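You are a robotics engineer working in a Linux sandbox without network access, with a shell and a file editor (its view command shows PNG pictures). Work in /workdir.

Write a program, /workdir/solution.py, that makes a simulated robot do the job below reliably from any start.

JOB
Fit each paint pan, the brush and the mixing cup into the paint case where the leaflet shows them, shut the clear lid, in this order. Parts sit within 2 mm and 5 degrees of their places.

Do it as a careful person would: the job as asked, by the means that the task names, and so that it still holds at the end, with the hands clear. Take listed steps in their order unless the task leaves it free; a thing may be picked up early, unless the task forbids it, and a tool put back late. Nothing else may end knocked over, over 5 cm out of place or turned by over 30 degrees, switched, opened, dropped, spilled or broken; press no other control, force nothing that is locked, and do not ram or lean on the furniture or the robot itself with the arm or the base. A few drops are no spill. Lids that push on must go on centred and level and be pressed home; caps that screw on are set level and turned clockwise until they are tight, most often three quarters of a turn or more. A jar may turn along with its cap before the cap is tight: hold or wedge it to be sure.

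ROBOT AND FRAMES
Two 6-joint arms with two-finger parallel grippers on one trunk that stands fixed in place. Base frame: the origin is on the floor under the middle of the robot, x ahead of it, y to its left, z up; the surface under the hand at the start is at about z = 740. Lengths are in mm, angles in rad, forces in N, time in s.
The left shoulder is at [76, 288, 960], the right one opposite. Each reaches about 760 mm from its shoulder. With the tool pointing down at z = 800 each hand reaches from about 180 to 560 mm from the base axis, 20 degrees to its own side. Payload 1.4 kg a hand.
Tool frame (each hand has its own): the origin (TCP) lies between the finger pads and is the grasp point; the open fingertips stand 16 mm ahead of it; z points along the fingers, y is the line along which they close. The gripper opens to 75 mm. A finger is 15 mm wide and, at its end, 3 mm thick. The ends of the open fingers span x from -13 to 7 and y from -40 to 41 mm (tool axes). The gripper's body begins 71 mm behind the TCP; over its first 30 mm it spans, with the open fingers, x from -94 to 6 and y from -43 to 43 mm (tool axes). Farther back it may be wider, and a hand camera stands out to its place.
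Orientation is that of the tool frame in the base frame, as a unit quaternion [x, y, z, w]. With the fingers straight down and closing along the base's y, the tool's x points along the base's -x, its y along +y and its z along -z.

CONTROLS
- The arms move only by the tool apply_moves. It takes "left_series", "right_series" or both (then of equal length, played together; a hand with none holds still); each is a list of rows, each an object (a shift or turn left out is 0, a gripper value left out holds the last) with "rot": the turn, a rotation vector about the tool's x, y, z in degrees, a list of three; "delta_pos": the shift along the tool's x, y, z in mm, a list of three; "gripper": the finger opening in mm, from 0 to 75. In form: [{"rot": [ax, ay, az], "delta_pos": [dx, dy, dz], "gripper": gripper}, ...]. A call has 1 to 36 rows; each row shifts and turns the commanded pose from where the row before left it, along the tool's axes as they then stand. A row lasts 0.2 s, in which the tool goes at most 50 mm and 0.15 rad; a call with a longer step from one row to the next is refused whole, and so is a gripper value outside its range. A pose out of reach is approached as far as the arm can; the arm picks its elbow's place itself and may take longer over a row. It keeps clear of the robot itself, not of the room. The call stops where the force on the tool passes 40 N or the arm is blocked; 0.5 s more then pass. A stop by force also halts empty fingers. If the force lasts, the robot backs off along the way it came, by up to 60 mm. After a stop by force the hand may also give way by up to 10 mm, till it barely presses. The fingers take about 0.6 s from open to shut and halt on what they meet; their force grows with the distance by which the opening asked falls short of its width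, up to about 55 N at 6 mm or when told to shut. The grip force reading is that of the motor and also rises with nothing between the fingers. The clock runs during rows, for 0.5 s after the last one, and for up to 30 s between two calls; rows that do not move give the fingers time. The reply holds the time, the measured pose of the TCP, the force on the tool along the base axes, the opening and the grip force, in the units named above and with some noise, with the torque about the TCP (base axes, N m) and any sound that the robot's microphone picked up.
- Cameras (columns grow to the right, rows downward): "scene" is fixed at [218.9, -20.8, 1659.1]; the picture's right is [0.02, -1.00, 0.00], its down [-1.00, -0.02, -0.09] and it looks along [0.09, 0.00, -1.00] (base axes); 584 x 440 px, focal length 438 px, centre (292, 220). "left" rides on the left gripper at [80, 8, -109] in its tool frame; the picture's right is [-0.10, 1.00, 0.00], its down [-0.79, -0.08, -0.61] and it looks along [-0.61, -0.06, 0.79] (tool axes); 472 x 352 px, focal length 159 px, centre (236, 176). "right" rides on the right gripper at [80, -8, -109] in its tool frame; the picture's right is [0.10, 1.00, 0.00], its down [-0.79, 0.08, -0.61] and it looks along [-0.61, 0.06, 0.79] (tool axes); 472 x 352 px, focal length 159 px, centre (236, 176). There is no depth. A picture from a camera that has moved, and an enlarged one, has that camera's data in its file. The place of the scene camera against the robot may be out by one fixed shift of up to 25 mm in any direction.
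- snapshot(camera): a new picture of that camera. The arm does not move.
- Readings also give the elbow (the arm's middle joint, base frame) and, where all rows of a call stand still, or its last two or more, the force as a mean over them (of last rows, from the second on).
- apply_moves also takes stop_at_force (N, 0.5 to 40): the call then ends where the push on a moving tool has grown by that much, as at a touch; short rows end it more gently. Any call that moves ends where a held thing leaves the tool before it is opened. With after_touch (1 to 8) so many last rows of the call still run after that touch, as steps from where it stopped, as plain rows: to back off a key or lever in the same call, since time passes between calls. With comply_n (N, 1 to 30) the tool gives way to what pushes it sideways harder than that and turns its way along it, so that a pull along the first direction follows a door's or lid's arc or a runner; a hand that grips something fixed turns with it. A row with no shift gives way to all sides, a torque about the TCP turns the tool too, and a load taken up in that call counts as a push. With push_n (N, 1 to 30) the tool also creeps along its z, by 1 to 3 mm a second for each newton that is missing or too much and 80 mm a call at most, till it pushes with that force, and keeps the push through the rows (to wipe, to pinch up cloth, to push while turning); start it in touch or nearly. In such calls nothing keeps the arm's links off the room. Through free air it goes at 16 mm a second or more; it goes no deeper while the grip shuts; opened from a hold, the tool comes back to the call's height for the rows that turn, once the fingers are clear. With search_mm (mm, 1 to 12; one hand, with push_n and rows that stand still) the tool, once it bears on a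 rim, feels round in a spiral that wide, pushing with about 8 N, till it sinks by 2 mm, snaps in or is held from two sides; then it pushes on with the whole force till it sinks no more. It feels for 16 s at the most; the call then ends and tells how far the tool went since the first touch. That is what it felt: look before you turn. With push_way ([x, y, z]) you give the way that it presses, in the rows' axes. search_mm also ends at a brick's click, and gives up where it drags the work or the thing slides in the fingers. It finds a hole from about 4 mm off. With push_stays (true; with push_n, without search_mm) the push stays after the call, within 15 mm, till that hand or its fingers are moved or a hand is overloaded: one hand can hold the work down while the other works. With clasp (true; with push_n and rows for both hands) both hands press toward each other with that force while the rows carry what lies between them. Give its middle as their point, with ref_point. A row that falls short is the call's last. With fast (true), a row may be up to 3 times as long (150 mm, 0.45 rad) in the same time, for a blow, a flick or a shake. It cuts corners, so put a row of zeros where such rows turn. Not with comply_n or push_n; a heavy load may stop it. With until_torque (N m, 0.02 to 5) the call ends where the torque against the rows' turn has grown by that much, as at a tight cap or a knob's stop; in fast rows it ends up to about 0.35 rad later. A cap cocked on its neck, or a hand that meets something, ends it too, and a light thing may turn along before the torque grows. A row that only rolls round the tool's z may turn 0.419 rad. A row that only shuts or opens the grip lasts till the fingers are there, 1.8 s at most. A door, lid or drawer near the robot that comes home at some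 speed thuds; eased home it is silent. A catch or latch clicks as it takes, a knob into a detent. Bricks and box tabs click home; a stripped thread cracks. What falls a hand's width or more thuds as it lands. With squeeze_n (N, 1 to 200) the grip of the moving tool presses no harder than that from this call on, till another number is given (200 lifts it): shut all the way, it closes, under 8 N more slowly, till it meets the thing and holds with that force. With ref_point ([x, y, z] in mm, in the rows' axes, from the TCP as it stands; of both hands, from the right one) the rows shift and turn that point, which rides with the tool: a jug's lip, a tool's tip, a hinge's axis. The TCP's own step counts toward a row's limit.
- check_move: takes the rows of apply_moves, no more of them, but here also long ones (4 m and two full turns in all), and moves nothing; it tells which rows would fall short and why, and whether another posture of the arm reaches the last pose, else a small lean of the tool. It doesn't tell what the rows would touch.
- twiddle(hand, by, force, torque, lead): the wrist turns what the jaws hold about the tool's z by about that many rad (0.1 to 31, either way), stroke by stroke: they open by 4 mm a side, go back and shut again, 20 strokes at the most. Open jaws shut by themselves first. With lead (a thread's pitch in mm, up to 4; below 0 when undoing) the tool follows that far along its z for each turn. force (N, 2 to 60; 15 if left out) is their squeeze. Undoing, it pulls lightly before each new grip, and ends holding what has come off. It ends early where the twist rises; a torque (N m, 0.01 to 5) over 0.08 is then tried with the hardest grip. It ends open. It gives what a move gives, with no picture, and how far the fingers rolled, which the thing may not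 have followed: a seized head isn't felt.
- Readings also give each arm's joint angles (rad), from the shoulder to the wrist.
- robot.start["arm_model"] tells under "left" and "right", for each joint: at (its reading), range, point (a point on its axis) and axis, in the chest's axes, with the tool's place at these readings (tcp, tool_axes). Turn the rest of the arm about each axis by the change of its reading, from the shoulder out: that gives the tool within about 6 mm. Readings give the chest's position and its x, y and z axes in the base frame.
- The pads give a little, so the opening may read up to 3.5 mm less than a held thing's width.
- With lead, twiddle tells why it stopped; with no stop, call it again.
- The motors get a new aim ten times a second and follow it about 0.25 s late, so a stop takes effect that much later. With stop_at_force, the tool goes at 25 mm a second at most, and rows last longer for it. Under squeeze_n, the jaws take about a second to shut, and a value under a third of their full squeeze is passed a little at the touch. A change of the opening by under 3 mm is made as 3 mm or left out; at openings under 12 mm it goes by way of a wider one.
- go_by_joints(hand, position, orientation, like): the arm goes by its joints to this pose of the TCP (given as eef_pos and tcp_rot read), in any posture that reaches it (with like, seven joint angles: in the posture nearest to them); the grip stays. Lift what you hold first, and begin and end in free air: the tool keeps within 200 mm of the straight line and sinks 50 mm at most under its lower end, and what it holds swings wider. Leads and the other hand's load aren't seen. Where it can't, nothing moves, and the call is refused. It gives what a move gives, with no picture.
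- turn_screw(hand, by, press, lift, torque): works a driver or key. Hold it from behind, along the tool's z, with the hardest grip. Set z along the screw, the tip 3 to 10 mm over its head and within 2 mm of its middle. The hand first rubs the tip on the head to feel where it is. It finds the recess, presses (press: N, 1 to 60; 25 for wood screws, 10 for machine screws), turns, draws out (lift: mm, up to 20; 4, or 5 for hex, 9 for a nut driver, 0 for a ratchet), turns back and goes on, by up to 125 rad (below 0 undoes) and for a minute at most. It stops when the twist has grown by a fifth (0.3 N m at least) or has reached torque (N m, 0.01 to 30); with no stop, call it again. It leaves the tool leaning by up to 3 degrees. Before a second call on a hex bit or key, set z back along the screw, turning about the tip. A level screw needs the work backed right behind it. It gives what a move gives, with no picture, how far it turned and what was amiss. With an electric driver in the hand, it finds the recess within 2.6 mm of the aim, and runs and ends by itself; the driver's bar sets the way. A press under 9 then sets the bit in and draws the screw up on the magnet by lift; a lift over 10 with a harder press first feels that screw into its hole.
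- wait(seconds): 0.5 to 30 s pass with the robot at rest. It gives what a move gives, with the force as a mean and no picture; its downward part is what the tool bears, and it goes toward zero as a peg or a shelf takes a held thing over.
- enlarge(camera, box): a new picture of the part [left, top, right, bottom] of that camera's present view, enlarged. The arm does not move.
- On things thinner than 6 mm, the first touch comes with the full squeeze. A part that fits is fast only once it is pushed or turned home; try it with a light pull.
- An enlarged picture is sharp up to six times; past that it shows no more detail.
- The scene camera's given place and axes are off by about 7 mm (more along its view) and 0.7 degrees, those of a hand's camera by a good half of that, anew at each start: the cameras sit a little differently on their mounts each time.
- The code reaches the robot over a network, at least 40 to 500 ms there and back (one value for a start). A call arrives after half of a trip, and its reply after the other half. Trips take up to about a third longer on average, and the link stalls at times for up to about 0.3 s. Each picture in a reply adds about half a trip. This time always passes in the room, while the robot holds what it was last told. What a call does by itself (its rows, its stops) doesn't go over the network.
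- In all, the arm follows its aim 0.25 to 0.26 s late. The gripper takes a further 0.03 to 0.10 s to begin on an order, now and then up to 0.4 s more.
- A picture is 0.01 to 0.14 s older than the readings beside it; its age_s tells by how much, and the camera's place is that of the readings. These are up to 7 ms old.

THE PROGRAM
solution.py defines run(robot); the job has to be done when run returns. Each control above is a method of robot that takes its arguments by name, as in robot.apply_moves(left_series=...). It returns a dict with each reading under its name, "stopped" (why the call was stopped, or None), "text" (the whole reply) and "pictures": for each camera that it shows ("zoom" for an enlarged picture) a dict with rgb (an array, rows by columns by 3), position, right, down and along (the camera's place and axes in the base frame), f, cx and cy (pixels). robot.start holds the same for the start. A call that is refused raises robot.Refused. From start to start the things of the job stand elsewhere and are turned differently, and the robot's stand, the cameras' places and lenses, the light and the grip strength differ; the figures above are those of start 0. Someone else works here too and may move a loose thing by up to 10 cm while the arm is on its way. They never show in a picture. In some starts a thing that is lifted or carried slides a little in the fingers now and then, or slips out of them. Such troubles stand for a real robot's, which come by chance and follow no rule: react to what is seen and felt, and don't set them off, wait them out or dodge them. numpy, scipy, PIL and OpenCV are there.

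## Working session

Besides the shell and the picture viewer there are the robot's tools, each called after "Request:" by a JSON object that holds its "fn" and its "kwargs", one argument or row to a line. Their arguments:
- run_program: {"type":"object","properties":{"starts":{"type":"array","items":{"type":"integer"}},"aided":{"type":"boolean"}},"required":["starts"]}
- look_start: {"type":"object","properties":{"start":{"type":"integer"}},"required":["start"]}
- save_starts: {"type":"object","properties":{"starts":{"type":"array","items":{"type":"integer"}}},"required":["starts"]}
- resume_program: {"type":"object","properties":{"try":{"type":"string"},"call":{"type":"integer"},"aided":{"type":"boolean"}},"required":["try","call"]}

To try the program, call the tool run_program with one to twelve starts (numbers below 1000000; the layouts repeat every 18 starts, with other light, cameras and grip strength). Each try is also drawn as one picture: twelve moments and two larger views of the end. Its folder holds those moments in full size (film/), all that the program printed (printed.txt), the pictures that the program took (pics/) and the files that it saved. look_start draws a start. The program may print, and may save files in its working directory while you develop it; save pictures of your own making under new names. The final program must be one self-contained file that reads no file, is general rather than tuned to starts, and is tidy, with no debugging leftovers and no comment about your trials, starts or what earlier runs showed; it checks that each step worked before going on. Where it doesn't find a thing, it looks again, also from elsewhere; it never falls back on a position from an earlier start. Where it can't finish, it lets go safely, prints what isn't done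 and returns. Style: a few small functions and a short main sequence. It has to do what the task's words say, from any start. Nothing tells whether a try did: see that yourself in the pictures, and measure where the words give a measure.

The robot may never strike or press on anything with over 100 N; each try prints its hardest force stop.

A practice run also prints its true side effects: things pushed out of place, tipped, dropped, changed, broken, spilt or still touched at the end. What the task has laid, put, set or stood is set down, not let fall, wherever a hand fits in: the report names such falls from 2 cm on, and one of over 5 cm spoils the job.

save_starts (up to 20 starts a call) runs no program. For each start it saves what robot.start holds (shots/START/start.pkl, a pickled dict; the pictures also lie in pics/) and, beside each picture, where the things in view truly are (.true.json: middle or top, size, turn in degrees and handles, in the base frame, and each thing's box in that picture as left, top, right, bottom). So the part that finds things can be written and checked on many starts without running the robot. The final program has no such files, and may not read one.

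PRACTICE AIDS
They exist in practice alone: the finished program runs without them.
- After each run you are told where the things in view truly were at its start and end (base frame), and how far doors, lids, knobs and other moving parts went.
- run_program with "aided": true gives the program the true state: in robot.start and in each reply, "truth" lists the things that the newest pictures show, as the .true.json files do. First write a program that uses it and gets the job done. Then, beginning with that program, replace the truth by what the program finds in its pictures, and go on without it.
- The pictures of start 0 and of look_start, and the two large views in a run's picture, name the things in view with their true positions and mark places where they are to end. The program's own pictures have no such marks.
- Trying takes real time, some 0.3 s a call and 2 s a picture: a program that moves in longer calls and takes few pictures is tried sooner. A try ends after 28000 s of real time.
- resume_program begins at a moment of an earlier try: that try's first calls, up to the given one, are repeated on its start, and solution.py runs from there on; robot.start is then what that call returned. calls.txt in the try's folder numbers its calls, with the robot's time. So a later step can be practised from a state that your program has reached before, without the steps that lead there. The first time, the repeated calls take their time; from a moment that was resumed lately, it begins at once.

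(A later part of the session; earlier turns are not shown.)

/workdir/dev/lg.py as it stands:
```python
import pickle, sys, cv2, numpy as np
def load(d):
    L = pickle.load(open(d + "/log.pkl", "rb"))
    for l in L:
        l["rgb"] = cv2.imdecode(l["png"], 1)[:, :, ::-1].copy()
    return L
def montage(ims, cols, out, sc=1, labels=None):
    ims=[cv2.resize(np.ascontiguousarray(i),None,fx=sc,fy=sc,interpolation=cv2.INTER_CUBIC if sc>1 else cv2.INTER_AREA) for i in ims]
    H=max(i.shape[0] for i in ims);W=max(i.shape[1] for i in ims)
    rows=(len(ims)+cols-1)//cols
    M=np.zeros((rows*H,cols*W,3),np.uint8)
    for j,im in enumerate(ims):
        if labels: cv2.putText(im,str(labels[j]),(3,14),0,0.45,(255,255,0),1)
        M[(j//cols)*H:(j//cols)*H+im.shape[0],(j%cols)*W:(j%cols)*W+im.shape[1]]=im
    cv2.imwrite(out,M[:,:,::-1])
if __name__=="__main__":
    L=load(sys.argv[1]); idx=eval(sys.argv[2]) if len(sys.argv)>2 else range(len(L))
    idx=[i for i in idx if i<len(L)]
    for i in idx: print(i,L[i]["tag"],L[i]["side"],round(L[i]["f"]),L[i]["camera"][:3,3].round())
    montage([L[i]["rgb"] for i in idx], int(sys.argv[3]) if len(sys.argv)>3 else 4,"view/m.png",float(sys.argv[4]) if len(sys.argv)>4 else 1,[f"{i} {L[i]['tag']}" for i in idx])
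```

```bash
cd /workdir && cat src/4_*.py src/5_*.py
```

```text
# ---------------------------------------------------------------- an arm

def hand_bodies(opening):
    """The fingers, the gripper's body and its motor as convex bodies in the tool frame."""
    fingers = [np.r_[grid([-8, 7.5], [s * (opening / 2 + 1.5), s * (opening / 2 + 4.5)], [16.5]),
                     grid([-90, 8], [s * (opening / 2 + 1.5), s * (opening / 2 + 23)], [-63])] for s in (-1, 1)]
    return fingers + [grid([-108, 8], [-62, 62], [-95, -60]), grid([-75, -10], [-32, 32], [-120, -95])]


@functools.cache
def hand_points(opening):
    """Points on the fingers, the body, the wrist and the camera in the tool frame, and the extra room each needs."""
    rows, half = [], max(43, opening / 2 + 24)
    for z in (16, 12, 6, 0, -7, -14, -24, -34, -44, -54):
        back, thick = np.interp(z, [-54, -44, -34, 16], [-97, -72, -57, -7]), np.interp(z, [-63, -24, -4, 16], [22, 12, 6.5, 3.5])
        rows.append(grid(np.linspace(back, 6.5, 3 - int(back / 14)), np.outer([-1, 1], [opening / 2, opening / 2 + thick]).ravel(), [z]))
    rows += [grid(np.linspace(-105, 7, 8), np.linspace(-half, half, 6), [-62, -95]),
             grid([70, 88, 105], [-24, 0, 24], [-140, -105]), grid([10, 30, 50], [-12, 12], [-120])]
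    rows += [ring(np.array([-44, 0, z]), 32 if z > -200 else 50, 1, 10)[:, 0] for z in range(-115, -290, -25)]
    points = np.concatenate(rows)
    return points, np.clip(-0.06 * points[:, 2], 0, 5)


def camera_pose(picture):
    axes = np.column_stack([picture["right"], picture["down"], picture["along"]])
    return pose(picture["position"], Rotation.from_matrix(axes).as_matrix())


class Arm:
    """One arm, with a running estimate of how its true pose differs from its readings."""
    BASE, OFFSET, SAG, PLAY, MOUNT, LOCAL = (slice(0, 4), slice(4, 10), slice(10, 14), slice(14, 17),
                                             slice(17, 20), slice(20, 26))
    DOUBT = np.r_[8, 8, 3, np.r_[1, 1, 1.5, 1.5, 2.5, 2.5, 2.5, 0.7, 0.7, 2, 3, [0.15] * 3, [0.5] * 3, [0.12] * 6] * DEG]
    SPARE = np.array([[0.1, -0.1], [0.1, -0.1], [0.55, -0.1], [0.1, -0.1], [0.1, -0.1], [0.1, -0.1]])

    def __init__(self, robot, side, origin):
        self.robot, self.side, self.origin = robot, side, np.array(origin, float)
        self.sign, self.parked, self.visited = 1 if side == "left" else -1, False, []
        self.chain = Chain(robot.start["arm_model"][side], robot.start["chest position"])
        self.fix, self.doubt = np.zeros(26), np.diag(self.DOUBT ** 2)
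        self.note(robot.start)
        self.command, self.goal, self.looked_from, self.way = self.read, self.q, self.q, np.ones(6)
        self.mount = inv(self.read) @ camera_pose(robot.start["pictures"][side])
        self.lag = {way: way * np.array([0.35, 1.1, 0.6, 0.6, 0.6, 0.5]) * DEG for way in (-1, 1)}

    def note(self, reply):
        value = lambda name: reply[f"{self.side}_{name}"]
        self.read = pose(value("eef_pos"), Rotation.from_quat(value("tcp_rot")).as_matrix())
        self.opening, self.reply = value("opening"), reply
        q = np.array(value("joint angles"))[Chain.JOINTS]
        J, T = self.chain.jacobian(q), self.chain.forward(q)
        miss = np.r_[self.read[:3, 3] - T[:3, 3], rotvec(self.read[:3, :3] @ T[:3, :3].T)]
        weight = np.array([4e-5] * 3 + [1] * 3)
        self.q = q + np.linalg.solve((J.T * weight) @ J + np.eye(6), (J.T * weight) @ miss)

    def nearness(self, q):
        return np.exp(-(norm(q - self.looked_from) / 0.3) ** 2)

    def tool(self, q=None, fix=None, way=None):
        """The true pose of the tool at these joint readings."""
        q, fix, way = (own if given is None else given for given, own in ((q, self.q), (fix, self.fix), (way, self.way)))
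        links = self.chain.links(q)
        weight_at = put(links[-1], self.chain.wrist - 50 * Z)
        true = q + fix[self.OFFSET] + fix[self.LOCAL] * self.nearness(q)
        true[:3] += fix[self.PLAY] * way[:3]
        true[1:5] += fix[self.SAG] * [(L[:3, :3] @ a) @ cross(Z, weight_at - put(L, p)) / 300 for L, a, p
                                      in zip(links[1:5], self.chain.axis[1:5], self.chain.point[1:5])]
        return pose(fix[:3], rot(Z * fix[3])) @ pose(-self.origin) @ self.chain.forward(true)

    def camera(self, fix=None):
        return self.tool(fix=fix) @ self.mount @ pose(R=rot((self.fix if fix is None else fix)[self.MOUNT]))

    def joints(self, T, way=None):
        """Joint readings at which the tool truly has this pose, or None if that is out of easy reach."""
        asked = pose(self.origin) @ T
        q = self.chain.solve(asked)
        q = self.chain.solve(pose([-25, 0, 0]) @ asked) if q is None else q
        for _ in range(3):
            if q is not None:
                q = self.chain.solve(self.chain.forward(q) @ inv(self.tool(q, way=way)) @ T)
        return q if self.easy(q) else None

    def easy(self, q, spare=1.0):
        low, high = (self.chain.range + spare * self.SPARE).T
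        return q is not None and (low < q).all() and (q < high).all()

    def strain(self, q):
        """Grows as the joints near the ends of their ranges."""
        low, high = (self.chain.range + self.SPARE).T
        return 3 * np.exp(-np.minimum(q - low, high - q) / 0.3).sum()

    def bearing(self, point):
        return np.arctan2(*(point + self.origin - self.chain.point[0])[1::-1])

    def line(self, a, b):
        """Joint angles on the way from a to b, along which the tool's height changes evenly if it can."""
        shares = np.linspace(0, 1, int(abs(b - a).max() / 0.035) + 2)[1:]
        heights = np.interp(shares, [0, 1], [self.chain.forward(q)[2, 3] for q in (a, b)])
        plain, level = [a + (b - a) * s for s in shares], []
        for q, height in zip(plain, heights):
            T = self.chain.forward(q)
            level.append(self.chain.solve(pose(Z * (height - T[2, 3])) @ T))
            if not self.easy(level[-1], 0.6):
                return plain
        return level

    def send(self, aims, extra=(), **options):
        """Commands these joint angles one after the other."""
        rows, self.heard = [], ""
        for aim in aims:
            T = self.chain.forward(aim)
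            step, self.command = twist(inv(self.command) @ T), T
            n = int(max(norm(step[:3]) / 45, norm(step[3:]) / 0.14)) + 1
            rows += [{"delta_pos": (step[:3] @ rot(step[3:] * k / n) / n).tolist(), "rot": (step[3:] / n / DEG).tolist()}
                     for k in range(n)]
        rows += extra
        for first in range(0, len(rows), 36):
            try:
                self.note(self.robot.apply_moves(**{f"{self.side}_series": rows[first:first + 36]}, **options))
                self.heard, why = self.heard + self.reply["text"], self.reply["stopped"]
            except self.robot.Refused as refusal:
                why = str(refusal)
            if why:
                self.resume()
                raise Trouble(f"the {self.side} arm was stopped: {why}")

    def resume(self):
        """After a stop, makes the commanded pose known again."""
        self.command, like = self.read, np.insert(self.q, 2, 0).tolist()
        try:
            self.note(self.robot.go_by_joints(hand=self.side, position=self.read[:3, 3].tolist(), like=like,
                                              orientation=Rotation.from_matrix(self.read[:3, :3]).as_quat().tolist()))
        except self.robot.Refused:
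            pass

    def travel(self, legs, learn=0.0, start=None):
        """Goes along legs of (joint angles, mm a row), leading each joint by the lag that its friction gives it."""
        q, aims, slid = self.q if start is None else start, [], np.zeros(6)
        for goal, pace in legs:
            way = np.where(abs(goal - q) > 0.1 * DEG, np.sign(goal - q), self.way)
            lag = np.where(way > 0, self.lag[1], self.lag[-1])
            motion = self.chain.jacobian(q) @ (goal - q)
            n = int(max(norm(motion[:3]), 250 * norm(motion[3:]), 150 * abs(goal - q).max()) / pace) + 1
            aims += [q + (goal - q) * k / n + lag for k in range(int((way == self.way).all()), n + 1)]
            slid = slid * (way == self.way) + abs(goal - q)
            q, self.goal, self.way = goal, goal, way
        self.send(aims, [{}])
        for way in (-1, 1):
            taught = learn * (self.way == way) * (slid > 0.5 * DEG)
            self.lag[way] += taught * np.clip(q - self.q, -DEG, DEG)

    def aim(self, T, way=None):
        q = self.joints(T, way)
        if q is None:
            raise Trouble("a pose is out of reach")
        return q

    def follow(self, poses, pace):
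        self.travel([(self.aim(T), pace) for T in poses])

    def lower(self, T, learn=0.4):
        """Comes down to a pose with a run-up for every joint, which makes the stop repeatable."""
        run = self.aim(T) - self.aim(pose(12 * Z) @ T)
        moves = abs(run) > 0.25 * DEG
        way = np.where(moves, np.sign(run), 1.0)
        low = self.aim(T, way)
        back = low - way * np.maximum(abs(run), 0.8 * DEG)
        self.travel([(back, 10), (np.where(moves, back, low), 2.5), (low, 2.5)], learn)

    def flex(self, shift):
        """The turn of the soft wrist that would shift the tool sideways, and so pushes lightly; and the rise it brings."""
        J = self.chain.jacobian(self.q)
        turn = np.r_[0, 0, 0, np.linalg.solve(J[:2, 3:5], shift[:2]), 0]
        return turn, J[2] @ turn

    def relax(self):
        self.send([self.q + (self.lag[1] + self.lag[-1]) / 2])

    def grip(self, opening, squeeze=10):
        if abs(opening - self.opening) > 1.5:
            self.send([], [{"gripper": float(opening)}, {}], squeeze_n=squeeze)
        return self.opening

    def picture(self, at=None, half=80.0):
        """A view from the hand, enlarged so that it shows half mm to each side of a point if one is given."""
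        if at is None:
            picture = self.robot.snapshot(camera=self.side)["pictures"][self.side]
        else:
            whole = self.robot.start["pictures"][self.side]
            size, P = np.array(whole["rgb"].shape[1::-1]), put(inv(self.camera()), at)
            reach = size * np.clip(whole["f"] * half / max(P[2], 1) / size[0], 1 / 12, 1 / 2)
            middle = np.clip(whole["f"] * P[:2] / max(P[2], 1) + [whole["cx"], whole["cy"]], reach, size - reach)
            picture = self.robot.enlarge(camera=self.side, box=np.r_[middle - reach, middle + reach].tolist())["pictures"]["zoom"]
        view = View(picture, self.camera())
        view.free = view.without([put(self.tool(), body) for body in hand_bodies(self.opening)])
        return view

    def calibrate(self, view, covered=()):
        """Corrects the estimate, and the view's pose, by the case if the view shows it."""
        free, fade = view.without(covered), np.ones(26)
        if view.shows(CASE_EDGES[:, 0], free).sum() < 60:
            return False
        fade[self.LOCAL] = self.nearness(self.q)
        self.fix, self.looked_from = self.fix * fade, self.q
        self.doubt = self.doubt * np.outer(fade, fade) + np.diag((1 - fade ** 2) * self.DOUBT ** 2)
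        H = self.sensitivity()
        doubt = H @ self.doubt @ H.T + spread(0.5, 0.5, 0.1, 0.1)
        found = find_case(view, doubt, free)
        if found is None:
            return False
        view.camera, before = inv(found[0]) @ view.camera, self.fix
        for _ in range(3):
            H = self.sensitivity()
            gain = self.doubt @ H.T @ np.linalg.inv(H @ self.doubt @ H.T + found[1] + spread(0.15, 0.15, 0.03, 0.03))
            self.fix = before + gain @ (twist(view.camera @ inv(self.camera())) + H @ (self.fix - before))
        self.doubt = self.doubt - gain @ H @ self.doubt
        return True

    def sensitivity(self):
        back = inv(self.camera())
        return np.array([twist(self.camera(self.fix + 1e-4 * d) @ back) for d in np.eye(26)]).T * 1e4

    def measure_fingers(self, views):
        """Sets the camera's place on the hand by where the open fingertips show in views from different poses."""
        tips = np.array([[6.0, s * (self.opening / 2 + 1.8), 15.5] for s in (-1, 1)])
        light, view = np.max([v.rgb.max(2) for v in views], 0), views[0]
        mount = self.mount @ pose(R=rot(self.fix[self.MOUNT]))
        dark = cv2.morphologyEx((light < 0.55 * np.median(light[:40]) + 15).astype("u1"), cv2.MORPH_OPEN, np.ones((3, 3)))
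        rays, middle = [], dark.shape[1] // 2
        for first, half in ((0, dark[:, :middle]), (middle, dark[:, middle:])):
            labels = cv2.connectedComponents(half)[1]
            rows, columns = np.nonzero(labels == np.argmax(np.bincount(labels[half > 0], minlength=1)))
            apex = np.array([first + columns[rows <= rows.min() + 2].mean(), rows.min()])
            rays.append(mount[:3, :3] @ np.r_[(apex - view.centre) / view.f, 1])
        depths = np.linalg.lstsq(np.column_stack([-rays[0], rays[1]]), tips[1] - tips[0], rcond=None)[0]
        place = np.mean(tips - depths[:, None] * rays, 0)
        if norm(place - self.mount[:3, 3]) > 14 or norm(np.diff(tips - depths[:, None] * rays, axis=0)) > 3:
            return False
        self.mount[:3, 3] = place
        return True


# ---------------------------------------------------------------- the bench, and ways through it

CARRY = 20.0
LEANS = (0, -12, 12, -22, 22, -30, 30, -36, 36, 42)
WALLS = [((-46, -120, TABLE), (46, 120, FLOOR)), ((-4, -120, TABLE), (50, 120, 0)), ((-46, -120, TABLE), (-43, 120, 0)),
         ((-46, 110, TABLE), (0, 120, 0)), ((-46, -120, TABLE), (0, -54, 0)), ((-33, 35, TABLE), (-13, 41, 3))]
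WOODWORK = [((x - 20, y - 19, TABLE), (x + 20, y + 19, -10)) for x in (-41.5, 41.5) for y in (-114, 114)] + [
    ((-139, -64, TABLE), (-111, 24, -11)), ((-135, -62, TABLE), (-115, -54, 4)), ((-135, 14, TABLE), (-115, 22, 4))]
TOP = ((-232, -560), (400, 560))


class Room:
    """Boxes to keep clear of, each given by a frame and two corners in it."""

    def __init__(self, boxes):
        self.frames = np.array([inv(T @ pose(np.add(low, high) / 2)) for T, low, high in boxes])
        self.halves = np.array([[np.subtract(high, low) / 2] for _, low, high in boxes])

    def distances(self, points):
        inside = points @ self.frames[:, :3, :3].transpose(0, 2, 1) + self.frames[:, None, :3, 3]
        return (abs(inside) - self.halves).max(2)

    def gap(self, points, extra=0.0):
        return (self.distances(points) - extra).min()

    def beside(self, points):
        """The gap to all but the first box, which is the table."""
        return self.distances(points)[1:].min()

    def hand_gap(self, T, opening, load=None):
        points, extra = hand_points(2 * round(opening / 2))
        gap = self.gap(put(T, points), extra)
        return gap if load is None else min(gap, self.gap(put(T, load)))


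class Bench:
    """The two arms, and what is known of the things before them."""

    def __init__(self, robot):
        self.robot, self.origin = robot, find_origin(robot)
        self.arms = [Arm(robot, side, self.origin) for side in ("left", "right")]
        self.parts, self.sharpness, self.seats, self.last_seen, self.done = {}, {}, {}, {}, set()
        self.lid, self.leaflet, self.held = LID_OPEN, None, None

    def room(self, without=(), lid=None):
        own, base = np.eye(4), pose(-self.origin)
        boxes = [(own, (-900, -900, -99), (900, 900, TABLE)), (base, (-300, -430, 812), (163, 430, 908))]
        boxes += [(own, *corners) for corners in WALLS + WOODWORK]
        boxes += [(T, kind_of(name).low, kind_of(name).high) for name, T in self.parts.items() if name not in without]
        if "lid" not in without:
            hinged = lid_pose(self.lid if lid is None else lid)
            boxes += [(hinged, (-96, -122, -1), (0, 122, 14)), (hinged, (-104, -22, 2), (-90, 22, 14))]
        if self.leaflet is None:
            return Room(boxes + [(pose([80, 0, TABLE]) @ SHEET, (0, -400, -200), (305, 400, 0))])
        return Room(boxes + [(self.leaflet @ SHEET, (-10, -216, -150), (310, 216, 4))])

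    def covers(self):
        """What hides the table or could be taken for a part, as convex bodies."""
        return [put(self.leaflet @ SHEET, grid(np.linspace(0, 305, 9), np.linspace(-212, 212, 12), [0])),
                put(lid_pose(self.lid), LABEL_EDGES[:, 0])] + [grid(*zip(*corners)) for corners in WOODWORK]

    def calibrate(self, arm, view):
        near = [kind_of(name).corners(T, 1.0) for name, T in self.parts.items() if norm(T[:2, 3]) < 220]
        held = [kind_of(self.held[0]).corners(arm.tool() @ self.held[1], 4.0)] if self.held else []
        return arm.calibrate(view, near + held)

    def notice(self, view, sought=None):
        """Notes the loose parts that the view shows, if they are new, have moved or show more sharply than before."""
        free = view.without(self.covers())
        for name, T, sharpness in spot(view, free):
            near = [other for other, P in self.parts.items() if norm(P[:3, 3] - T[:3, 3]) < 16]
            taken = name in self.done or self.held and name == self.held[0]
            on_table = (TOP[0] < T[:2, 3]).all() and (T[:2, 3] < TOP[1]).all() and not on_case(T)
            if taken or not (on_table or name == sought and on_case(T)) or set(near) - {name}:
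                continue
            moved = not near and (name not in self.parts or view.shows(self.parts[name][None, :3, 3], free)[0])
            if moved or near and sharpness > self.sharpness[name]:
                self.parts[name], self.sharpness[name] = T, sharpness

    def forget(self, name):
        self.last_seen[name] = self.parts.pop(name)[:3, 3]

    def go(self, arm, goal):
        """Takes the arm to these joint angles, round what is in the way, once the other is out of its way."""
        for other in self.arms:
            if other is not arm:
                self.park(other)
        self.drive(arm, goal)

    def park(self, arm):
        if not arm.parked:
            self.drive(arm, arm.aim(pose(np.array([300, 400 * arm.sign, 980]) - self.origin, downward())))
            arm.parked = True

    def drive(self, arm, goal):
        load = None
        if self.held:
            kind = kind_of(self.held[0])
            load = put(self.held[1], grid(*(np.linspace(a, b, int((b - a) / 13) + 2) for a, b in zip(kind.low, kind.high))))
        arm.parked = False
        for stretch in route(arm, goal, self.room(), load):
            arm.travel([(q, 22) for q in stretch], learn=0.3)
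        if abs(arm.q - goal).max() > 5 * DEG:
            arm.resume()
            raise Trouble("the arm did not arrive")

    def look(self, arm, points, distance, normal=Z):
        """Goes to where the hand's camera sees the points, and takes a picture."""
        arm.grip(75)
        self.go(arm, vantage(arm, self.room(), np.array(points, float), distance, normal))
        arm.visited.append(arm.q)
        return arm.picture()


def find_origin(robot):
    """Where the case stands in the base frame, by the first pictures."""
    guess, found = np.array([470.0, 0.0, 740 - TABLE]), []
    for picture in robot.start["pictures"].values():
        view = View(picture, pose(-guess) @ camera_pose(picture))
        case = find_case(view, spread(80, 12, 2.5, 5), view.free)
        found += [case[0][:3, 3] * [1, 1, 0]] if case else []
    if not found:
        raise Trouble("the paint case is not in sight")
    return guess + np.median(found, 0)


def route(arm, goal, room, load):
    """Stretches of joint angles that lead to the goal in free air; a load is kept low if that can be done."""
    gap = lambda q: room.hand_gap(arm.tool(q), arm.opening, load)
    least = min(7.0, gap(arm.q) - 1.5, gap(goal) - 1.5)

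    def clear(a, b):
        line = arm.line(a, b)
        return line if all(gap(q) > least for q in line[::4] + line) else None

    direct = clear(arm.q, goal)
    if direct:
        return [direct]
    ends, trees = np.array([arm.tool(q)[:3, 3] for q in (arm.q, goal)]), ([], [])
    length = lambda q: np.linalg.norm(arm.tool(q)[:3, 3] - ends, axis=1).sum() + 40 * (norm(q - arm.q) + norm(q - goal))
    for rise in (40, 120, 200) if load is None else (0, 0, 10, 60, 150):
        vias = []
        for _ in range(120):
            T = arm.tool(arm.q + RANDOM.uniform() * (goal - arm.q))
            shift = [*RANDOM.normal(0, RANDOM.choice([20, 60, 120]), 2), ends[:, 2].max() - T[2, 3] + RANDOM.uniform(0, rise)]
            q = arm.joints(pose(T[:3, 3] + shift, rot(RANDOM.normal(0, [0.12, 0.12, 0.4])) @ T[:3, :3]))
            vias += [q] if q is not None and gap(q) > 12 else []
        for q in sorted(vias, key=length)[:40]:
            first, last = clear(arm.q, q), clear(q, goal)
            if first and last:
                return [first, last]
            for own, line in enumerate((first, last)):
                if line:
                    trees[own].append((q, line))
                    for other, rest in sorted(trees[1 - own], key=lambda node: norm(node[0] - q))[:2]:
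                        middle = clear(other, q) if own else clear(q, other)
                        if middle:
                            return [rest, middle, line] if own else [line, middle, rest]
    raise Trouble("no free way")


def vantage(arm, room, points, distance, normal):
    """Joint angles from which the camera sees most of the points, face on, and not from where it has looked before."""
    view, centre, options = View(arm.robot.start["pictures"][arm.side], arm.mount), points.mean(0), []
    free = view.without(hand_bodies(75))
    for _ in range(1200):
        R = downward(arm.bearing(centre) + RANDOM.uniform(-1.8, 1.8), RANDOM.uniform(-0.3, 1.0))
        R = rot(cross(-Z, rot(Z * arm.bearing(centre)) @ X) * -RANDOM.uniform(-0.7, 0.1)) @ R
        ray = R @ arm.mount[:3, :3] @ [RANDOM.uniform(-0.8, 0.8), RANDOM.uniform(-0.7, 0), 1]
        T = pose(centre - distance * RANDOM.uniform(0.9, 1.15) * ray / norm(ray) - R @ arm.mount[:3, 3], R)
        q = arm.chain.solve(pose(arm.origin) @ T)
        if arm.easy(q, 1.5):
            stale = max([np.exp(-(norm(q - old) / 0.7) ** 2) for old in arm.visited], default=0)
            seen = view.shows(put(inv(T), points), free).mean()
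            options.append((seen - 0.7 * normal @ ray / norm(ray) - 0.4 * stale - 0.06 * norm(q - arm.q), T))
    for _, T in sorted(options, key=lambda option: -option[0]):
        if room.hand_gap(T, 75) > 25 and arm.joints(T) is not None:
            return arm.joints(T)
    raise Trouble("no place to look from")
```

```bash
cd /workdir && cat src/6_*.py src/7_*.py
```

```text
# ---------------------------------------------------------------- looking round

def survey(bench):
    """Calibrates both arms by the case, reads the leaflet and notes where the parts lie."""
    views = [view for arm in bench.arms for view in learn_arm(bench, arm)]
    for arm in sorted(bench.arms * 3, key=lambda arm: arm.parked):
        order = study_leaflet(bench, arm)
        if order:
            break
    else:
        raise Trouble("the leaflet could not be read")
    bench.seats = {**dict(zip(order, POCKETS)), "brush": BRUSH_SEAT, "cup": CUP_SEAT}
    for view in views:
        bench.notice(view)


def learn_arm(bench, arm):
    """Looks at the case from three poses; returns the views."""
    views, fingers = [], [arm.picture(put(arm.tool(), 5 * Z), 60)]
    for distance in (260, 220, 170, 240, 200, 250, 210):
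        view = bench.look(arm, CASE_EDGES[::12, 0], distance)
        if fingers:
            fingers.append(arm.picture(put(arm.tool(), 5 * Z), 60))
            fingers = [] if arm.measure_fingers(fingers) else fingers
            view.camera = arm.camera()
        views += [view] if not fingers and bench.calibrate(arm, view) else []
        if len(views) == 3:
            return views
    raise Trouble(f"the {arm.side} camera could not be matched to the case")


def study_leaflet(bench, arm):
    """Notes where the leaflet stands; returns the order of the colours in it, or None."""
    sheet = put(pose([150, 0, TABLE]) @ SHEET, grid([20, 60, 120, 200], np.linspace(-200, 200, 7), [0]))
    view = bench.look(arm, np.r_[sheet, CASE_EDGES[::25, 0]], 310, rot(-Y * 25 * DEG) @ Z)
    foot = find_leaflet(view) if bench.calibrate(arm, view) else None
    if foot is None:
        return None
    close = arm.picture(put(foot, DRAWING[:3, 3]), 110)
    foot = find_drawing(close, foot)
    if foot is None:
        return None
    bench.leaflet = foot
    bench.notice(view)
    return read_leaflet(close, foot)


def search(bench, name, near):
    """Looks over the table, outward from a place, until the part is found."""
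    regions = [[*near[:2], TABLE], *grid([-130, 20, 160], [-400, -240, -80, 80, 240, 400], [TABLE])]
    for centre in np.array(sorted(regions, key=lambda p: norm(p[:2] - near[:2])) * 2):
        if name in bench.parts:
            return
        arm = min(bench.arms, key=lambda a: norm((centre + a.origin - a.chain.point[0])[:2]) + 120 * a.parked)
        try:
            view = bench.look(arm, centre + grid([-80, 0, 80], [-90, 0, 90], [0]), 240)
        except Trouble:
            continue
        bench.calibrate(arm, view)
        bench.notice(view, name)
        bench.notice(arm.picture(centre, 150), name)
    raise Trouble(f"the {name} part is not in sight")


def close_view(bench, arm, name, T):
    """An enlarged view of a part that is thought to have this pose."""
    view = arm.picture(put(T, kind_of(name).patch.mean(0) - 10 * Z), max(63, 2 * kind_of(name).high[0]))
    bench.calibrate(arm, view)
    return view


def examine(view, name, guess, doubt, afresh=False):
    """The part's pose near where it is thought to be, or None; afresh, its colour and its ends are checked too."""
    kind = kind_of(name)
    sunk = np.clip(-guess[2, 3], 0, -FLOOR) * (norm(guess[:2, 3] - CUP_SEAT[:2, 3]) < 5)
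    shifts = grid(range(-20, 21, 4) if kind is BRUSH else (-4, 0, 4), (-4, 0, 4), [0])
    fits = [refine(view, kind, guess @ pose(shift), doubt, 3, sunk=sunk) for shift in shifts]
    fits = [(share - 0.08 * norm(T[:3, 3] - guess[:3, 3]) / max(kind.high), T) for T, seen, share in fits if seen == name or not afresh]
    share, T = max(fits, key=lambda fit: fit[0], default=(0, None))
    if share < 0.6:
        return None
    return bristles_first(view, T @ pose(20 * X)) if kind is BRUSH and afresh and not on_case(T) else T


# ---------------------------------------------------------------- planning a move

class Move(NamedTuple):
    """A part's way from one pose to another."""
    name: str
    arm: Arm
    grip: Grip
    opening: float
    source: np.ndarray
    target: np.ndarray


def above(kind, T):
    return pose(Z * max(CARRY - T[2, 3] - kind.low[2], 18)) @ T


def tipped(grip, seat, back, height, rise=4.2):
    """The part with its leading corner this far back from its place and above it, and the next corners higher by rise."""
    corner = np.array(grip.corner)
    turn = rot(cross(Z, rise / 2 * corner / (corner ** 2 + 1)))
    return pose(seat[:3, 3] + corner - turn @ corner - back * corner / 6 + height * Z, turn @ seat[:3, :3])


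def holds(bench, name, T, seated=False, room=None):
    """For each arm and grip, the cheapest free way to have the fingers round the part: (cost, pose, opening, joints)."""
    kind, room, found = kind_of(name), room or bench.room([name]), {}
    for grip, lean, k in itertools.product(kind.grips, LEANS, range(kind.turns)):
        P, grip = T @ pose(R=rot(Z * 2 * np.pi * k / kind.turns)), grip._replace(lean=lean)
        path = [tipped(grip, P, 0, 5.5, 1), tipped(grip, P, 0, 5.5)] if seated else [P, pose(15 * Z) @ P]
        path = [part @ grip.tool for part in path + [above(kind, path[int(seated)])]]
        for arm in bench.arms:
            if not all(arm.easy(arm.chain.solve(pose(arm.origin) @ G), 0.5) for G in path[::2]):
                continue
            gap, opening = max((min(min(room.hand_gap(G, grip.width + play) for G in path), play / 2), grip.width + play)
                               for play in ((8,) if seated else (8, 12, 16)))
            joints = [arm.joints(G) for G in path[::2]] if gap > 1.5 else [None]
            if all(q is not None for q in joints):
                cost = 15 / gap + abs(lean) / 15 + seated * max(0, lean - 20) / 6 + arm.strain(joints[1]) + 0.7 * arm.parked
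                hold = [cost + max(0, grip.tip[2] - 8), P, opening, joints[1]]
                found[arm, grip] = min(found.get((arm, grip), hold), hold, key=lambda hold: hold[0])
    return found


def best_of(found):
    return {key: hold for key, hold in found.items() if hold[0] < min(other[0] for other in found.values()) + 3}


def pair(name, here, there):
    """The cheapest move with one grip that suits both ends, or None."""
    cost = lambda key: here[key][0] + there[key][0] + 0.2 * norm(here[key][3] - there[key][3])
    key = min((key for key in here if key in there), key=cost, default=None)
    return key and Move(name, *key, here[key][2], here[key][1], there[key][1])


def detour(bench, name, here):
    """A move to a free spot on the table from which the part can go to its seat, or None."""
    kind, room = kind_of(name), bench.room([name], LID_OPEN)
    onward = best_of(holds(bench, name, bench.seats[name], True, room))
    spots = [lying(kind, p, yaw * DEG) for p in grid(range(-180, 41, 30), range(-240, 241, 30), [0]) for yaw in (0, 45, 90, 135)]
    body = grid(*(np.linspace(a, b, 5) for a, b in zip(kind.low[:2], kind.high[:2])), [kind.low[2] + 3])
    spots = [T for T in spots if room.beside(put(T, body)) > 22 and kind.corners(T)[:, 0].min() > TOP[0][0] + 30]
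    for T in sorted(spots, key=lambda T: norm(T[:2, 3] - [-60, 0]) + 0.5 * norm(T[:2, 3] - bench.parts[name][:2, 3]))[:80:2]:
        move = pair(name, here, holds(bench, name, T))
        if move and pair(name, holds(bench, name, T, room=room), onward):
            return move
    return None


# ---------------------------------------------------------------- picking and placing

def sight_loose(bench, move, guess):
    """The pose of the part that is to be picked, by a close look, or None if it is gone or the plan no longer suits."""
    name, kind = move.name, kind_of(move.name)
    T = examine(close_view(bench, move.arm, name, guess), name, guess, spread(4, 3, 2, 5), afresh=guess is move.source)
    if T is None:
        if norm(bench.parts[name][:3, 3] - move.source[:3, 3]) < 5:
            bench.forget(name)
        return None
    bench.parts[name], bench.sharpness[name] = pose(Z * max(0, TABLE - kind.low[2] - T[2, 3])) @ level(T), np.inf
    room, change = bench.room([name]), twist(inv(move.source) @ level(T))
    gap = min(room.hand_gap(pose(rise * Z) @ bench.parts[name] @ move.grip.tool, move.opening) for rise in (0, 15))
    return level(T) if gap > 0.5 and norm(change[:2]) < 10 and abs(change[5]) < 12 * DEG else None


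def pick(bench, move):
    """Takes the part, unless it turns out to lie otherwise than planned; returns whether it did."""
    name, arm, kind, grip = move.name, move.arm, kind_of(move.name), move.grip.tool
    arm.grip(move.opening)
    bench.go(arm, arm.aim(above(kind, move.source) @ grip))
    view = arm.picture()
    bench.calibrate(arm, view)
    bench.notice(view)
    seen = sight_loose(bench, move, move.source)
    for _ in range(3):
        if seen is not None:
            arm.lower(seen @ grip)
            seen = sight_loose(bench, move, seen)
        if seen is None:
            arm.follow([above(kind, move.source) @ grip], 6)
            return False
        miss = (arm.tool() - seen @ grip)[:3, 3]
        if norm(miss[:2]) < 3 and abs(miss[2]) < 1.6:
            break
    offset = (inv(arm.tool()) @ seen @ grip)[:3, 3] * [1, 0, 1]
    if abs(arm.grip(0, kind.squeeze) - move.grip.width + 1) > 4:
        raise Trouble(f"the grip missed the {name} part")
    bench.held = (name, pose(offset) @ inv(grip))
    del bench.parts[name]
    arm.follow([pose(6 * Z) @ seen @ grip, above(kind, seen) @ grip], 6)
    return True


def sight_held(bench, arm, range_known=False):
    """Measures afresh where the hand is and how the part sits in it; returns the part's pose."""
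    name, inside = bench.held
    view, doubt = close_view(bench, arm, name, arm.tool() @ inside), spread(2, 2, 4, 3)
    if range_known:
        ray = (inv(arm.tool() @ inside) @ view.camera)[:3, 3]
        doubt[:3, :3] -= 3.98 * np.outer(ray, ray) / (ray @ ray)
    T = examine(view, name, arm.tool() @ inside, doubt)
    if T is None:
        raise Trouble(f"the {name} part does not show in the hand")
    bench.held = (name, inv(arm.tool()) @ T)
    return T


def release(bench, move):
    arm, inside = move.arm, bench.held[1]
    T = arm.tool() @ inside
    bench.held, bench.sharpness[move.name] = None, 0
    bench.parts[move.name] = pose([*T[:2, 3], move.target[2, 3]], rot(Z * heading(T)))
    arm.relax()
    arm.grip(move.grip.width + 8)
    arm.follow([pose(10 * Z) @ arm.tool(), above(kind_of(move.name), T) @ inv(inside)], 5)


def slide_in(arm, move, inside, dip, vigour):
    """Dips the part's leading corner into its seat, pushes it to one wall and then the other, lets it down and levels it."""
    tool = lambda *how: tipped(move.grip, move.target, *how) @ inv(inside)
    toward = np.sign(move.grip.corner[:2])
    dip -= arm.flex(toward * (2.5, 0))[1]
    arm.lower(tool(1, dip))
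    dip -= max(0, (arm.tool() - tool(1, dip))[2, 3])
    deeper = dip - max(0, arm.flex(toward * (0, 1.5))[1])
    for how, push in (((1, dip), (11, 0)), ((1, deeper), (8, 12)), ((1, -3), (8, 8)), ((0, -3, 1), (2, 2))):
        arm.travel([(arm.aim(tool(*how)) + arm.flex(vigour * toward * push)[0], 3)], start=arm.goal)


def settled(name, miss):
    """Whether a held part that is this far off its seat is down in it; the deeper it is, the surer the walls hold it."""
    return miss[2] < 5.2 and norm(miss[:2]) < (1.2 if name == "brush" else min(4.5, 12.2 - 2 * miss[2]))


def insert(bench, move):
    """Lets go of the part once it is seen to be in its seat; dips deeper where it slid past, and pushes harder where it stuck."""
    arm, seat, dip, vigour = move.arm, move.target, 4.0, 1.0
    for _ in range(6):
        bench.go(arm, arm.aim(above(kind_of(move.name), tipped(move.grip, seat, 1, 0)) @ inv(bench.held[1])))
        bench.calibrate(arm, arm.picture())
        sight_held(bench, arm)
        slide_in(arm, move, bench.held[1], dip, vigour)
        miss = sight_held(bench, arm, range_known=True)[:3, 3] - seat[:3, 3]
        if settled(move.name, miss):
            return release(bench, move)
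        if max(miss * np.sign(move.grip.corner)) > 2:
            dip = max(2.5, dip - 0.8)
        else:
            dip, vigour = 4.0, min(1.6, vigour + 0.3)
        arm.follow([pose(20 * Z) @ arm.tool()], 5)
    raise Trouble(f"the {move.name} part would not go in")


def set_down(bench, move):
    arm = move.arm
    bench.go(arm, arm.aim(above(kind_of(move.name), move.target) @ move.grip.tool))
    bench.calibrate(arm, arm.picture())
    arm.lower(pose(-3 * Z) @ move.target @ inv(bench.held[1]), learn=0)
    release(bench, move)


def in_seat(bench, arm, name):
    """Whether the hand's camera shows the part in its seat."""
    seat = bench.seats[name]
    T = examine(close_view(bench, arm, name, seat), name, seat, spread(1.5, 2, 3, 2))
    miss = twist(inv(seat) @ T) if T is not None else np.full(6, np.inf)
    return norm(miss[:2]) < 1.6 and abs(miss[2]) < 2.5 and norm(miss[3:]) < 4 * DEG


def check_seat(bench, name):
    """Notes the part as done if it shows in its seat, from where the hand is or else from above."""
    arm, seat = min(bench.arms, key=lambda arm: arm.parked), bench.seats[name]
    for afresh in (False, True):
        if afresh:
            bench.calibrate(arm, bench.look(arm, seat[:3, 3] + grid([-30, 30], [-50, 0, 50], [0]), 160))
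        if in_seat(bench, arm, name):
            bench.parts[name] = seat
            bench.done.add(name)
            return True
    return False


def recover(bench, move):
    """After a mishap, puts back what the hand still holds, or else opens and lifts it."""
    arm = move.arm
    arm.note(bench.robot.wait(seconds=1))
    if bench.held and arm.opening > move.grip.width / 2:
        arm.follow([pose(10 * Z) @ arm.tool()], 4)
        return set_down(bench, move._replace(target=move.source))
    if bench.held:
        bench.last_seen[move.name], bench.held = arm.tool()[:3, 3], None
    arm.grip(move.opening)
    arm.follow([pose(Z * np.clip(45 - arm.tool()[2, 3], 0, 36)) @ arm.tool()], 5)


def carry(bench, move):
    if move is None:
        raise Trouble("no way to move a part")
    try:
        if not pick(bench, move):
            return
        if on_case(move.target):
            insert(bench, move)
        else:
            set_down(bench, move)
    except Trouble:
        recover(bench, move)
        raise
```

```bash
cd /workdir && cat src/8_*.py; cat dev/sum.sh dev/t_exam.py dev/S.py dev/ed.py
```

```text
# ---------------------------------------------------------------- the lid

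FORK = 36


def fork_path(side, lean, first, last):
    """Tool poses that swing the open lid down by its tab: the far finger draws it over its balance, the near one bears it."""
    path = []
    for angle, finger in [(a, 1) for a in range(130, 65, -8)] + [(a, -1) for a in range(50, -3, -4)]:
        slant = rot(-Y * np.interp(angle, [0, 130], [last, first]) * DEG)
        tab = put(lid_pose(angle * DEG), TAB) - finger * (FORK / 2 + 2) * slant[:, 0]
        path.append(pose(tab, slant @ downward(side * np.pi / 2, lean * DEG)) @ pose(-9 * Z))
    behind = pose(path[0][:3, 2] * -25 + 8 * rot(-Y * first * DEG)[:, 0]) @ path[0]
    return [behind, behind @ pose(25 * Z), *path, pose(-20 * X) @ path[-1], pose(-25 * X + 30 * Z) @ path[-1]]


def plan_swing(bench):
    room, plans = bench.room(["lid"]), []
    for arm, side, lean, first, last in itertools.product(bench.arms, (-1, 1), (0, -12, 12, -24, 24), (0, 12, 24, 36), (36, 50)):
        path = fork_path(side, lean, first, last)
        joints = [arm.chain.solve(pose(arm.origin) @ T) for T in path]
        if all(arm.easy(q) for q in joints) and min(room.hand_gap(T, FORK) for T in path) > 0.5:
            plans.append((max(map(arm.strain, joints)) + (first + abs(lean) - last) / 15 + 0.7 * arm.parked, arm, path))
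    for _, arm, path in sorted(plans, key=lambda plan: plan[0]):
        if all(arm.joints(T) is not None for T in path):
            return arm, path
    raise Trouble("no way to swing the lid")


def lid_angle(bench, arm):
    """Measures how far the lid stands open."""
    label = np.concatenate([put(lid_pose(angle), LABEL_EDGES[::10, 0]) for angle in (0, LID_OPEN)])
    for _ in range(4):
        view = bench.look(arm, np.r_[label, CASE_EDGES[::25, 0]], 220, rot(-Y * 50 * DEG) @ Z)
        angle = find_lid(view) if bench.calibrate(arm, view) else None
        if angle is not None and angle < 10 * DEG:
            view = arm.picture(np.array([-10, 50, 0]), 95)
            angle = find_lid(view) if bench.calibrate(arm, view) else None
        if angle is not None:
            bench.lid = angle
            return angle
    raise Trouble("the lid's label is not in sight")


def swing_lid(bench, down):
    """Eases the lid down onto its catch, or opens it from there."""
    for _ in range(3):
        arm, path = plan_swing(bench)
        path = path if down else path[::-1]
        arm.grip(FORK)
        bench.go(arm, arm.aim(path[0]))
        bench.calibrate(arm, arm.picture())
        arm.follow(path, 5)
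        bench.lid = CATCH if down else LID_OPEN
        if abs(bench.lid - lid_angle(bench, arm)) < (5 if down else 20) * DEG:
            return
    raise Trouble("the lid did not follow the hand")


def press_lid(bench):
    """Presses the lid's front with the fingertips, a little harder each time, until it clicks."""
    room, plans = bench.room(), []
    for arm, yaw, lean in itertools.product(bench.arms, range(-60, 61, 30), (0, 12, 24)):
        T = pose([-36, 0, 14], downward(yaw * DEG, lean * DEG)) @ pose(-16 * Z)
        joints = [arm.joints(pose(rise * Z) @ T) for rise in (25, -72)]
        if all(q is not None for q in joints) and room.hand_gap(pose(25 * Z) @ T, 0) > 10:
            plans.append((arm.strain(joints[0]) + lean / 12 + 2 * arm.parked, arm, T))
    if not plans:
        raise Trouble("no way to press the lid")
    _, arm, T = min(plans, key=lambda plan: plan[0])
    arm.grip(0, 40)
    bench.go(arm, arm.aim(pose(25 * Z) @ T))
    for depth in range(0, 73, 6):
        arm.follow([pose(-depth * Z) @ T], 4)
        if "click" in arm.heard:
            break
    arm.follow([pose(25 * Z) @ T], 6)
    return arm


# ---------------------------------------------------------------- the job

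def uncover(bench, name):
    """Moves aside what keeps the hand from the part: a neighbour, or the open lid."""
    T, loose = bench.parts[name], [other for other in bench.parts if other not in bench.done]
    for other in sorted(loose, key=lambda other: norm(bench.parts[other][:3, 3] - T[:3, 3]))[1:4]:
        if holds(bench, name, T, room=bench.room([name, other])):
            here = holds(bench, other, bench.parts[other])
            if here:
                return carry(bench, detour(bench, other, here))
    if bench.lid < 2 * CATCH or not holds(bench, name, T, room=bench.room([name], CATCH)):
        bench.forget(name)
        raise Trouble(f"the {name} part can't be gripped where it lies")
    swing_lid(bench, down=True)


def next_step(bench, name):
    """Does one thing toward getting the part into its seat."""
    if name not in bench.parts:
        search(bench, name, bench.last_seen.get(name, np.array([90, 60, 0])))
    if on_case(bench.parts[name]) and check_seat(bench, name):
        return None
    if bench.lid < LID_OPEN - 20 * DEG:
        for other, T in bench.parts.items():
            here = other not in bench.done and T[0, 3] > 50 and holds(bench, other, T)
            if here and not holds(bench, other, T, room=bench.room([other], LID_OPEN)):
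                return carry(bench, detour(bench, other, here))
        return swing_lid(bench, down=False)
    here = holds(bench, name, bench.parts[name])
    if not here:
        return uncover(bench, name)
    there = holds(bench, name, bench.seats[name], True)
    return carry(bench, pair(name, here, best_of(there)) or detour(bench, name, here) or pair(name, here, there))


def fit(bench, name):
    for _ in range(16):
        if name in bench.done:
            return
        try:
            next_step(bench, name)
        except Trouble as trouble:
            print(f"Trying again: {trouble}.")
    raise Trouble(f"the {name} part is not in its place")


def inspect(bench):
    """Looks at every seat once more; returns whether all parts are in theirs."""
    arm = min(bench.arms, key=lambda arm: arm.parked)
    bench.calibrate(arm, bench.look(arm, CASE_EDGES[::12, 0], 190))
    bench.done = {name for name in bench.seats if in_seat(bench, arm, name)}
    return all([name in bench.done or check_seat(bench, name) for name in bench.seats])


def fill_case(bench):
    for _ in range(3):
        for name in bench.seats:
            fit(bench, name)
        if inspect(bench):
            return
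    raise Trouble("not all parts stay in their places")


def shut_lid(bench):
    swing_lid(bench, down=True)
    for _ in range(3):
        if lid_angle(bench, press_lid(bench)) < CATCH / 3:
            return
    raise Trouble("the lid did not catch")


def withdraw(bench):
    """Takes both hands away, opening one that still holds something just above what lies under it."""
    for arm in bench.arms:
        try:
            if bench.held and not arm.parked:
                T = arm.tool() @ bench.held[1]
                drop = bench.room().gap(kind_of(bench.held[0]).corners(T))
                arm.follow([pose(-drop * Z) @ arm.tool()], 4)
                arm.grip(arm.opening + 8)
                bench.held = None
            bench.park(arm)
        except Trouble as trouble:
            print(f"The {arm.side} hand stays where it is: {trouble}.")


def run(robot):
    bench = None
    try:
        bench = Bench(robot)
        survey(bench)
        fill_case(bench)
        shut_lid(bench)
        print("Done: all parts are in their places and the lid is shut.")
    except Trouble as trouble:
        left = [name for name in PARTS if not bench or name not in bench.done]
        print(f"Gave up: {trouble}. Not done: {', '.join(left + ['lid'])}.")
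    if bench:
        withdraw(bench)
#!/bin/sh
# short digest of a run
grep -E "MOVE|Try|Gave|Done|search|lid |sight_held|in_seat|Error|error" $1/printed.txt | sed -e 's/  */ /g' -e 's/| guess \[[^]]*\]//' -e 's/\[ /[/g' | awk '/in_seat/{n++; if (n>1 && last ~ /in_seat/) next} {last=$0; print}' | cut -c1-150
exec(open("/workdir/dev/S.py").read())
import collections
def true_pose(l, name, last):
    for t in l["truth"] or []: last[t["name"]] = t
    t = last.get({"cup": "mixing cup", "brush": "paint brush"}.get(name, name + " paint pan")); c = last.get("paint case")
    if t is None or c is None: return None
    return np.array(t["centre"]) - [*c["centre"][:2], 756]
res = collections.defaultdict(list)
for run in sys.argv[2:]:
    last = {}
    for i, l in enumerate(load("runs/" + run)):
        name = l.get("name"); p = true_pose(l, name or "cup", last)
        if name not in sys.argv[1].split(",") or p is None: continue
        k = kind_of(name); mid = np.add(k.low, k.high) / 2
        who = [w for w in ("sight_loose", "sight_held", "_seat") if w in l["tag"]][0]
        v = mkview(l); doubt = spread(2, 2, 4, 3) if who == "sight_held" else l["doubt"]
        T = examine(v, name, l["part_guess"], doubt)
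        e = None if T is None else put(T, mid) - p
        old = None if l["part"] is None else put(l["part"], mid) - p
        who += "L" * int(who == "sight_held" and l["part_guess"][2, 3] < 8)
        if e is None or norm(e) > (5 if "loose" in who else 2.6): print(run, i + 1, who, name, "new", None if e is None else e.round(1), "old", None if old is None else old.round(1))
        if e is not None and old is not None: res[who].append([norm(e), norm(old)])
for w, r in res.items(): print(w, len(r), np.median(r, 0), np.percentile(r, 90, axis=0))
import glob, sys, pickle, json
import numpy as np
src = "".join(open(f).read() for f in sorted(glob.glob("/workdir/src/[0-9]_*.py")))
exec(compile(src, "src", "exec"))
sys.path.insert(0, "/workdir/dev")
from lg import load, montage
np.set_printoptions(precision=2, suppress=True, linewidth=200)
def mkview(l):
    v = View(dict(rgb=l["rgb"], f=l["f"], cx=l["cx"], cy=l["cy"]), l["camera"].copy())
    tool = l["camera"] @ inv(l["guess"]) @ l["tool"]
    v.free = v.without([put(tool, b) for b in hand_bodies(l["opening"])])
    v.raw = l["rgb"]; v.hand = tool
    return v
def draw(v, pts, im=None, col=(0, 255, 0), sc=2):
    if im is None: im = cv2.resize(v.raw, None, fx=sc, fy=sc, interpolation=cv2.INTER_CUBIC)
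    for u in v.pixels(pts):
        u = (u + 0.5) * sc - 0.5
        if abs(u).max() < 5000: cv2.circle(im, (int(u[0] * 16), int(u[1] * 16)), 12, col, -1, cv2.LINE_AA, 4)
    return im
def rect(v, T, xs, ys, z, s=0.25, g=10):
    gx, gy = np.meshgrid(np.arange(*xs, s), np.arange(*ys, s), indexing="ij")
    r = sample(v.raw, v.pixels(put(T, np.stack([gx, gy, z + 0 * gx], -1))))
    if g:
        for x in range(xs[0], xs[1], g): r[int((x - xs[0]) / s), ::4] = (255, 0, 255)
        for y in range(ys[0], ys[1], g): r[::4, int((y - ys[0]) / s)] = (255, 0, 255)
    return r
def alltruth(s):
    out = {}
    for c in ("scene", "left", "right"):
        tr = json.load(open(f"/workdir/shots/{s}/pics/000_{c}.true.json"))
        tr = tr if isinstance(tr, list) else [v for v in tr.values() if isinstance(v, list)][0]
        for t in tr: out[t["name"]] = t
    c = out["paint case"]["centre"]; o = np.array([c[0], c[1], 756.])
    P = {}
    for n, t in out.items():
        if "yaw" in t: P[n.replace(" paint pan", "").replace("paint ", "").replace("mixing ", "")] = pose([t["centre"][0] - o[0], t["centre"][1] - o[1], -16], rot(Z * t["yaw"] * DEG))
    return o, P
def scene(s):
    st = pickle.load(open(f"/workdir/shots/{s}/start.pkl", "rb")); p = st["pictures"]["scene"]
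    o, P = alltruth(s)
    v = View(p, pose(-o) @ camera_pose(p)); v.raw = p["rgb"]
    T, _ = find_case(v, spread(25, 15, 2, 2), v.free); v.camera = inv(T) @ v.camera
    return v, o, P
def startview(s, cam):
    st = pickle.load(open(f"/workdir/shots/{s}/start.pkl", "rb")); p = st["pictures"][cam]
    o, P = alltruth(s)
    v = View(p, pose(-o) @ camera_pose(p)); v.raw = p["rgb"]
    if cam != "scene":
        tool = pose(-o) @ pose(st[cam + "_eef_pos"], Rotation.from_quat(st[cam + "_tcp_rot"]).as_matrix())
        v.free = v.without([put(tool, b) for b in hand_bodies(75)])
    T, _ = find_case(v, spread(25, 15, 2.5, 3), v.free); v.camera = inv(T) @ v.camera
    return v, o, P
def startviews():
    import os
    f = "/workdir/dev/sv.pkl"
    if not os.path.exists(f):
        out = []
        for s in range(18):
            for cam in ("scene", "left", "right"):
                v, o, P = startview(s, cam)
                out.append((s, cam, v.raw, v.f, v.centre, v.camera, v.free.astype("u1"), o, P))
        pickle.dump(out, open(f, "wb"))
    for s, cam, raw, f, c, T, free, o, P in pickle.load(open(f, "rb")):
        v = View(dict(rgb=raw, f=f, cx=c[0] + .5, cy=c[1] + .5), T); v.raw = raw; v.free = free.astype("f4")
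        yield s, cam, v, o, P
class Rb:
    class Refused(Exception): pass
LEAF = {3: (141, 90, 0), 5: (170, 0, 0), 7: (150, 92, 0), 13: (172, 0, 0), 16: (167, -22, 0), 17: (110, 92, -4)}
def fakebench(s):
    rb = Rb(); rb.start = pickle.load(open(f"/workdir/shots/{s}/start.pkl", "rb"))
    o, P = alltruth(s)
    g = globals(); fo = g["find_origin"]; g["find_origin"] = lambda r: o
    b = Bench(rb); g["find_origin"] = fo
    b.leaflet = P["leaflet"] @ pose(R=rot(Z * np.pi / 2)) @ pose([-99.5, 0, 0]) if "leaflet" in P else pose([*LEAF[s][:2], -16], rot(Z * LEAF[s][2] * DEG))
    b.parts = {n: lying(kind_of(n), P[n][:3, 3], heading(P[n])) for n in PARTS if n in P}
    b.seats = {**dict(zip(PAINTS, POCKETS)), "brush": BRUSH_SEAT, "cup": CUP_SEAT}
    return b
def next_move(bench, name):
    here = holds(bench, name, bench.parts[name])
    there = holds(bench, name, bench.seats[name], True)
    return here and (pair(name, here, best_of(there)) or detour(bench, name, here) or pair(name, here, there))
def show(b, m):
    G = m.source @ m.grip.tool
    room = b.room([m.name])
    direct = norm(m.target[:3, 3] - b.seats[m.name][:3, 3]) < 1
    return f"{m.name}:{m.arm.side[0]} w{m.grip.width}{'h' if m.grip.tip[2] > 8 else ''} o{m.opening} l{m.grip.lean} g{room.hand_gap(G, m.opening):.0f}" + ("" if direct else f" STAGE{m.target[:2, 3].round()}")
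def sub(f, a, b):
    f = "/workdir/" + f
    s = open(f).read(); assert s.count(a) >= 1, (f, a); open(f, "w").write(s.replace(a, b, 1))
def between(f, a, b, new):
    f = "/workdir/" + f
    s = open(f).read(); i = s.index(a); j = len(s) if b is None else s.index(b, i + 1); open(f, "w").write(s[:i] + new + s[j:])
```

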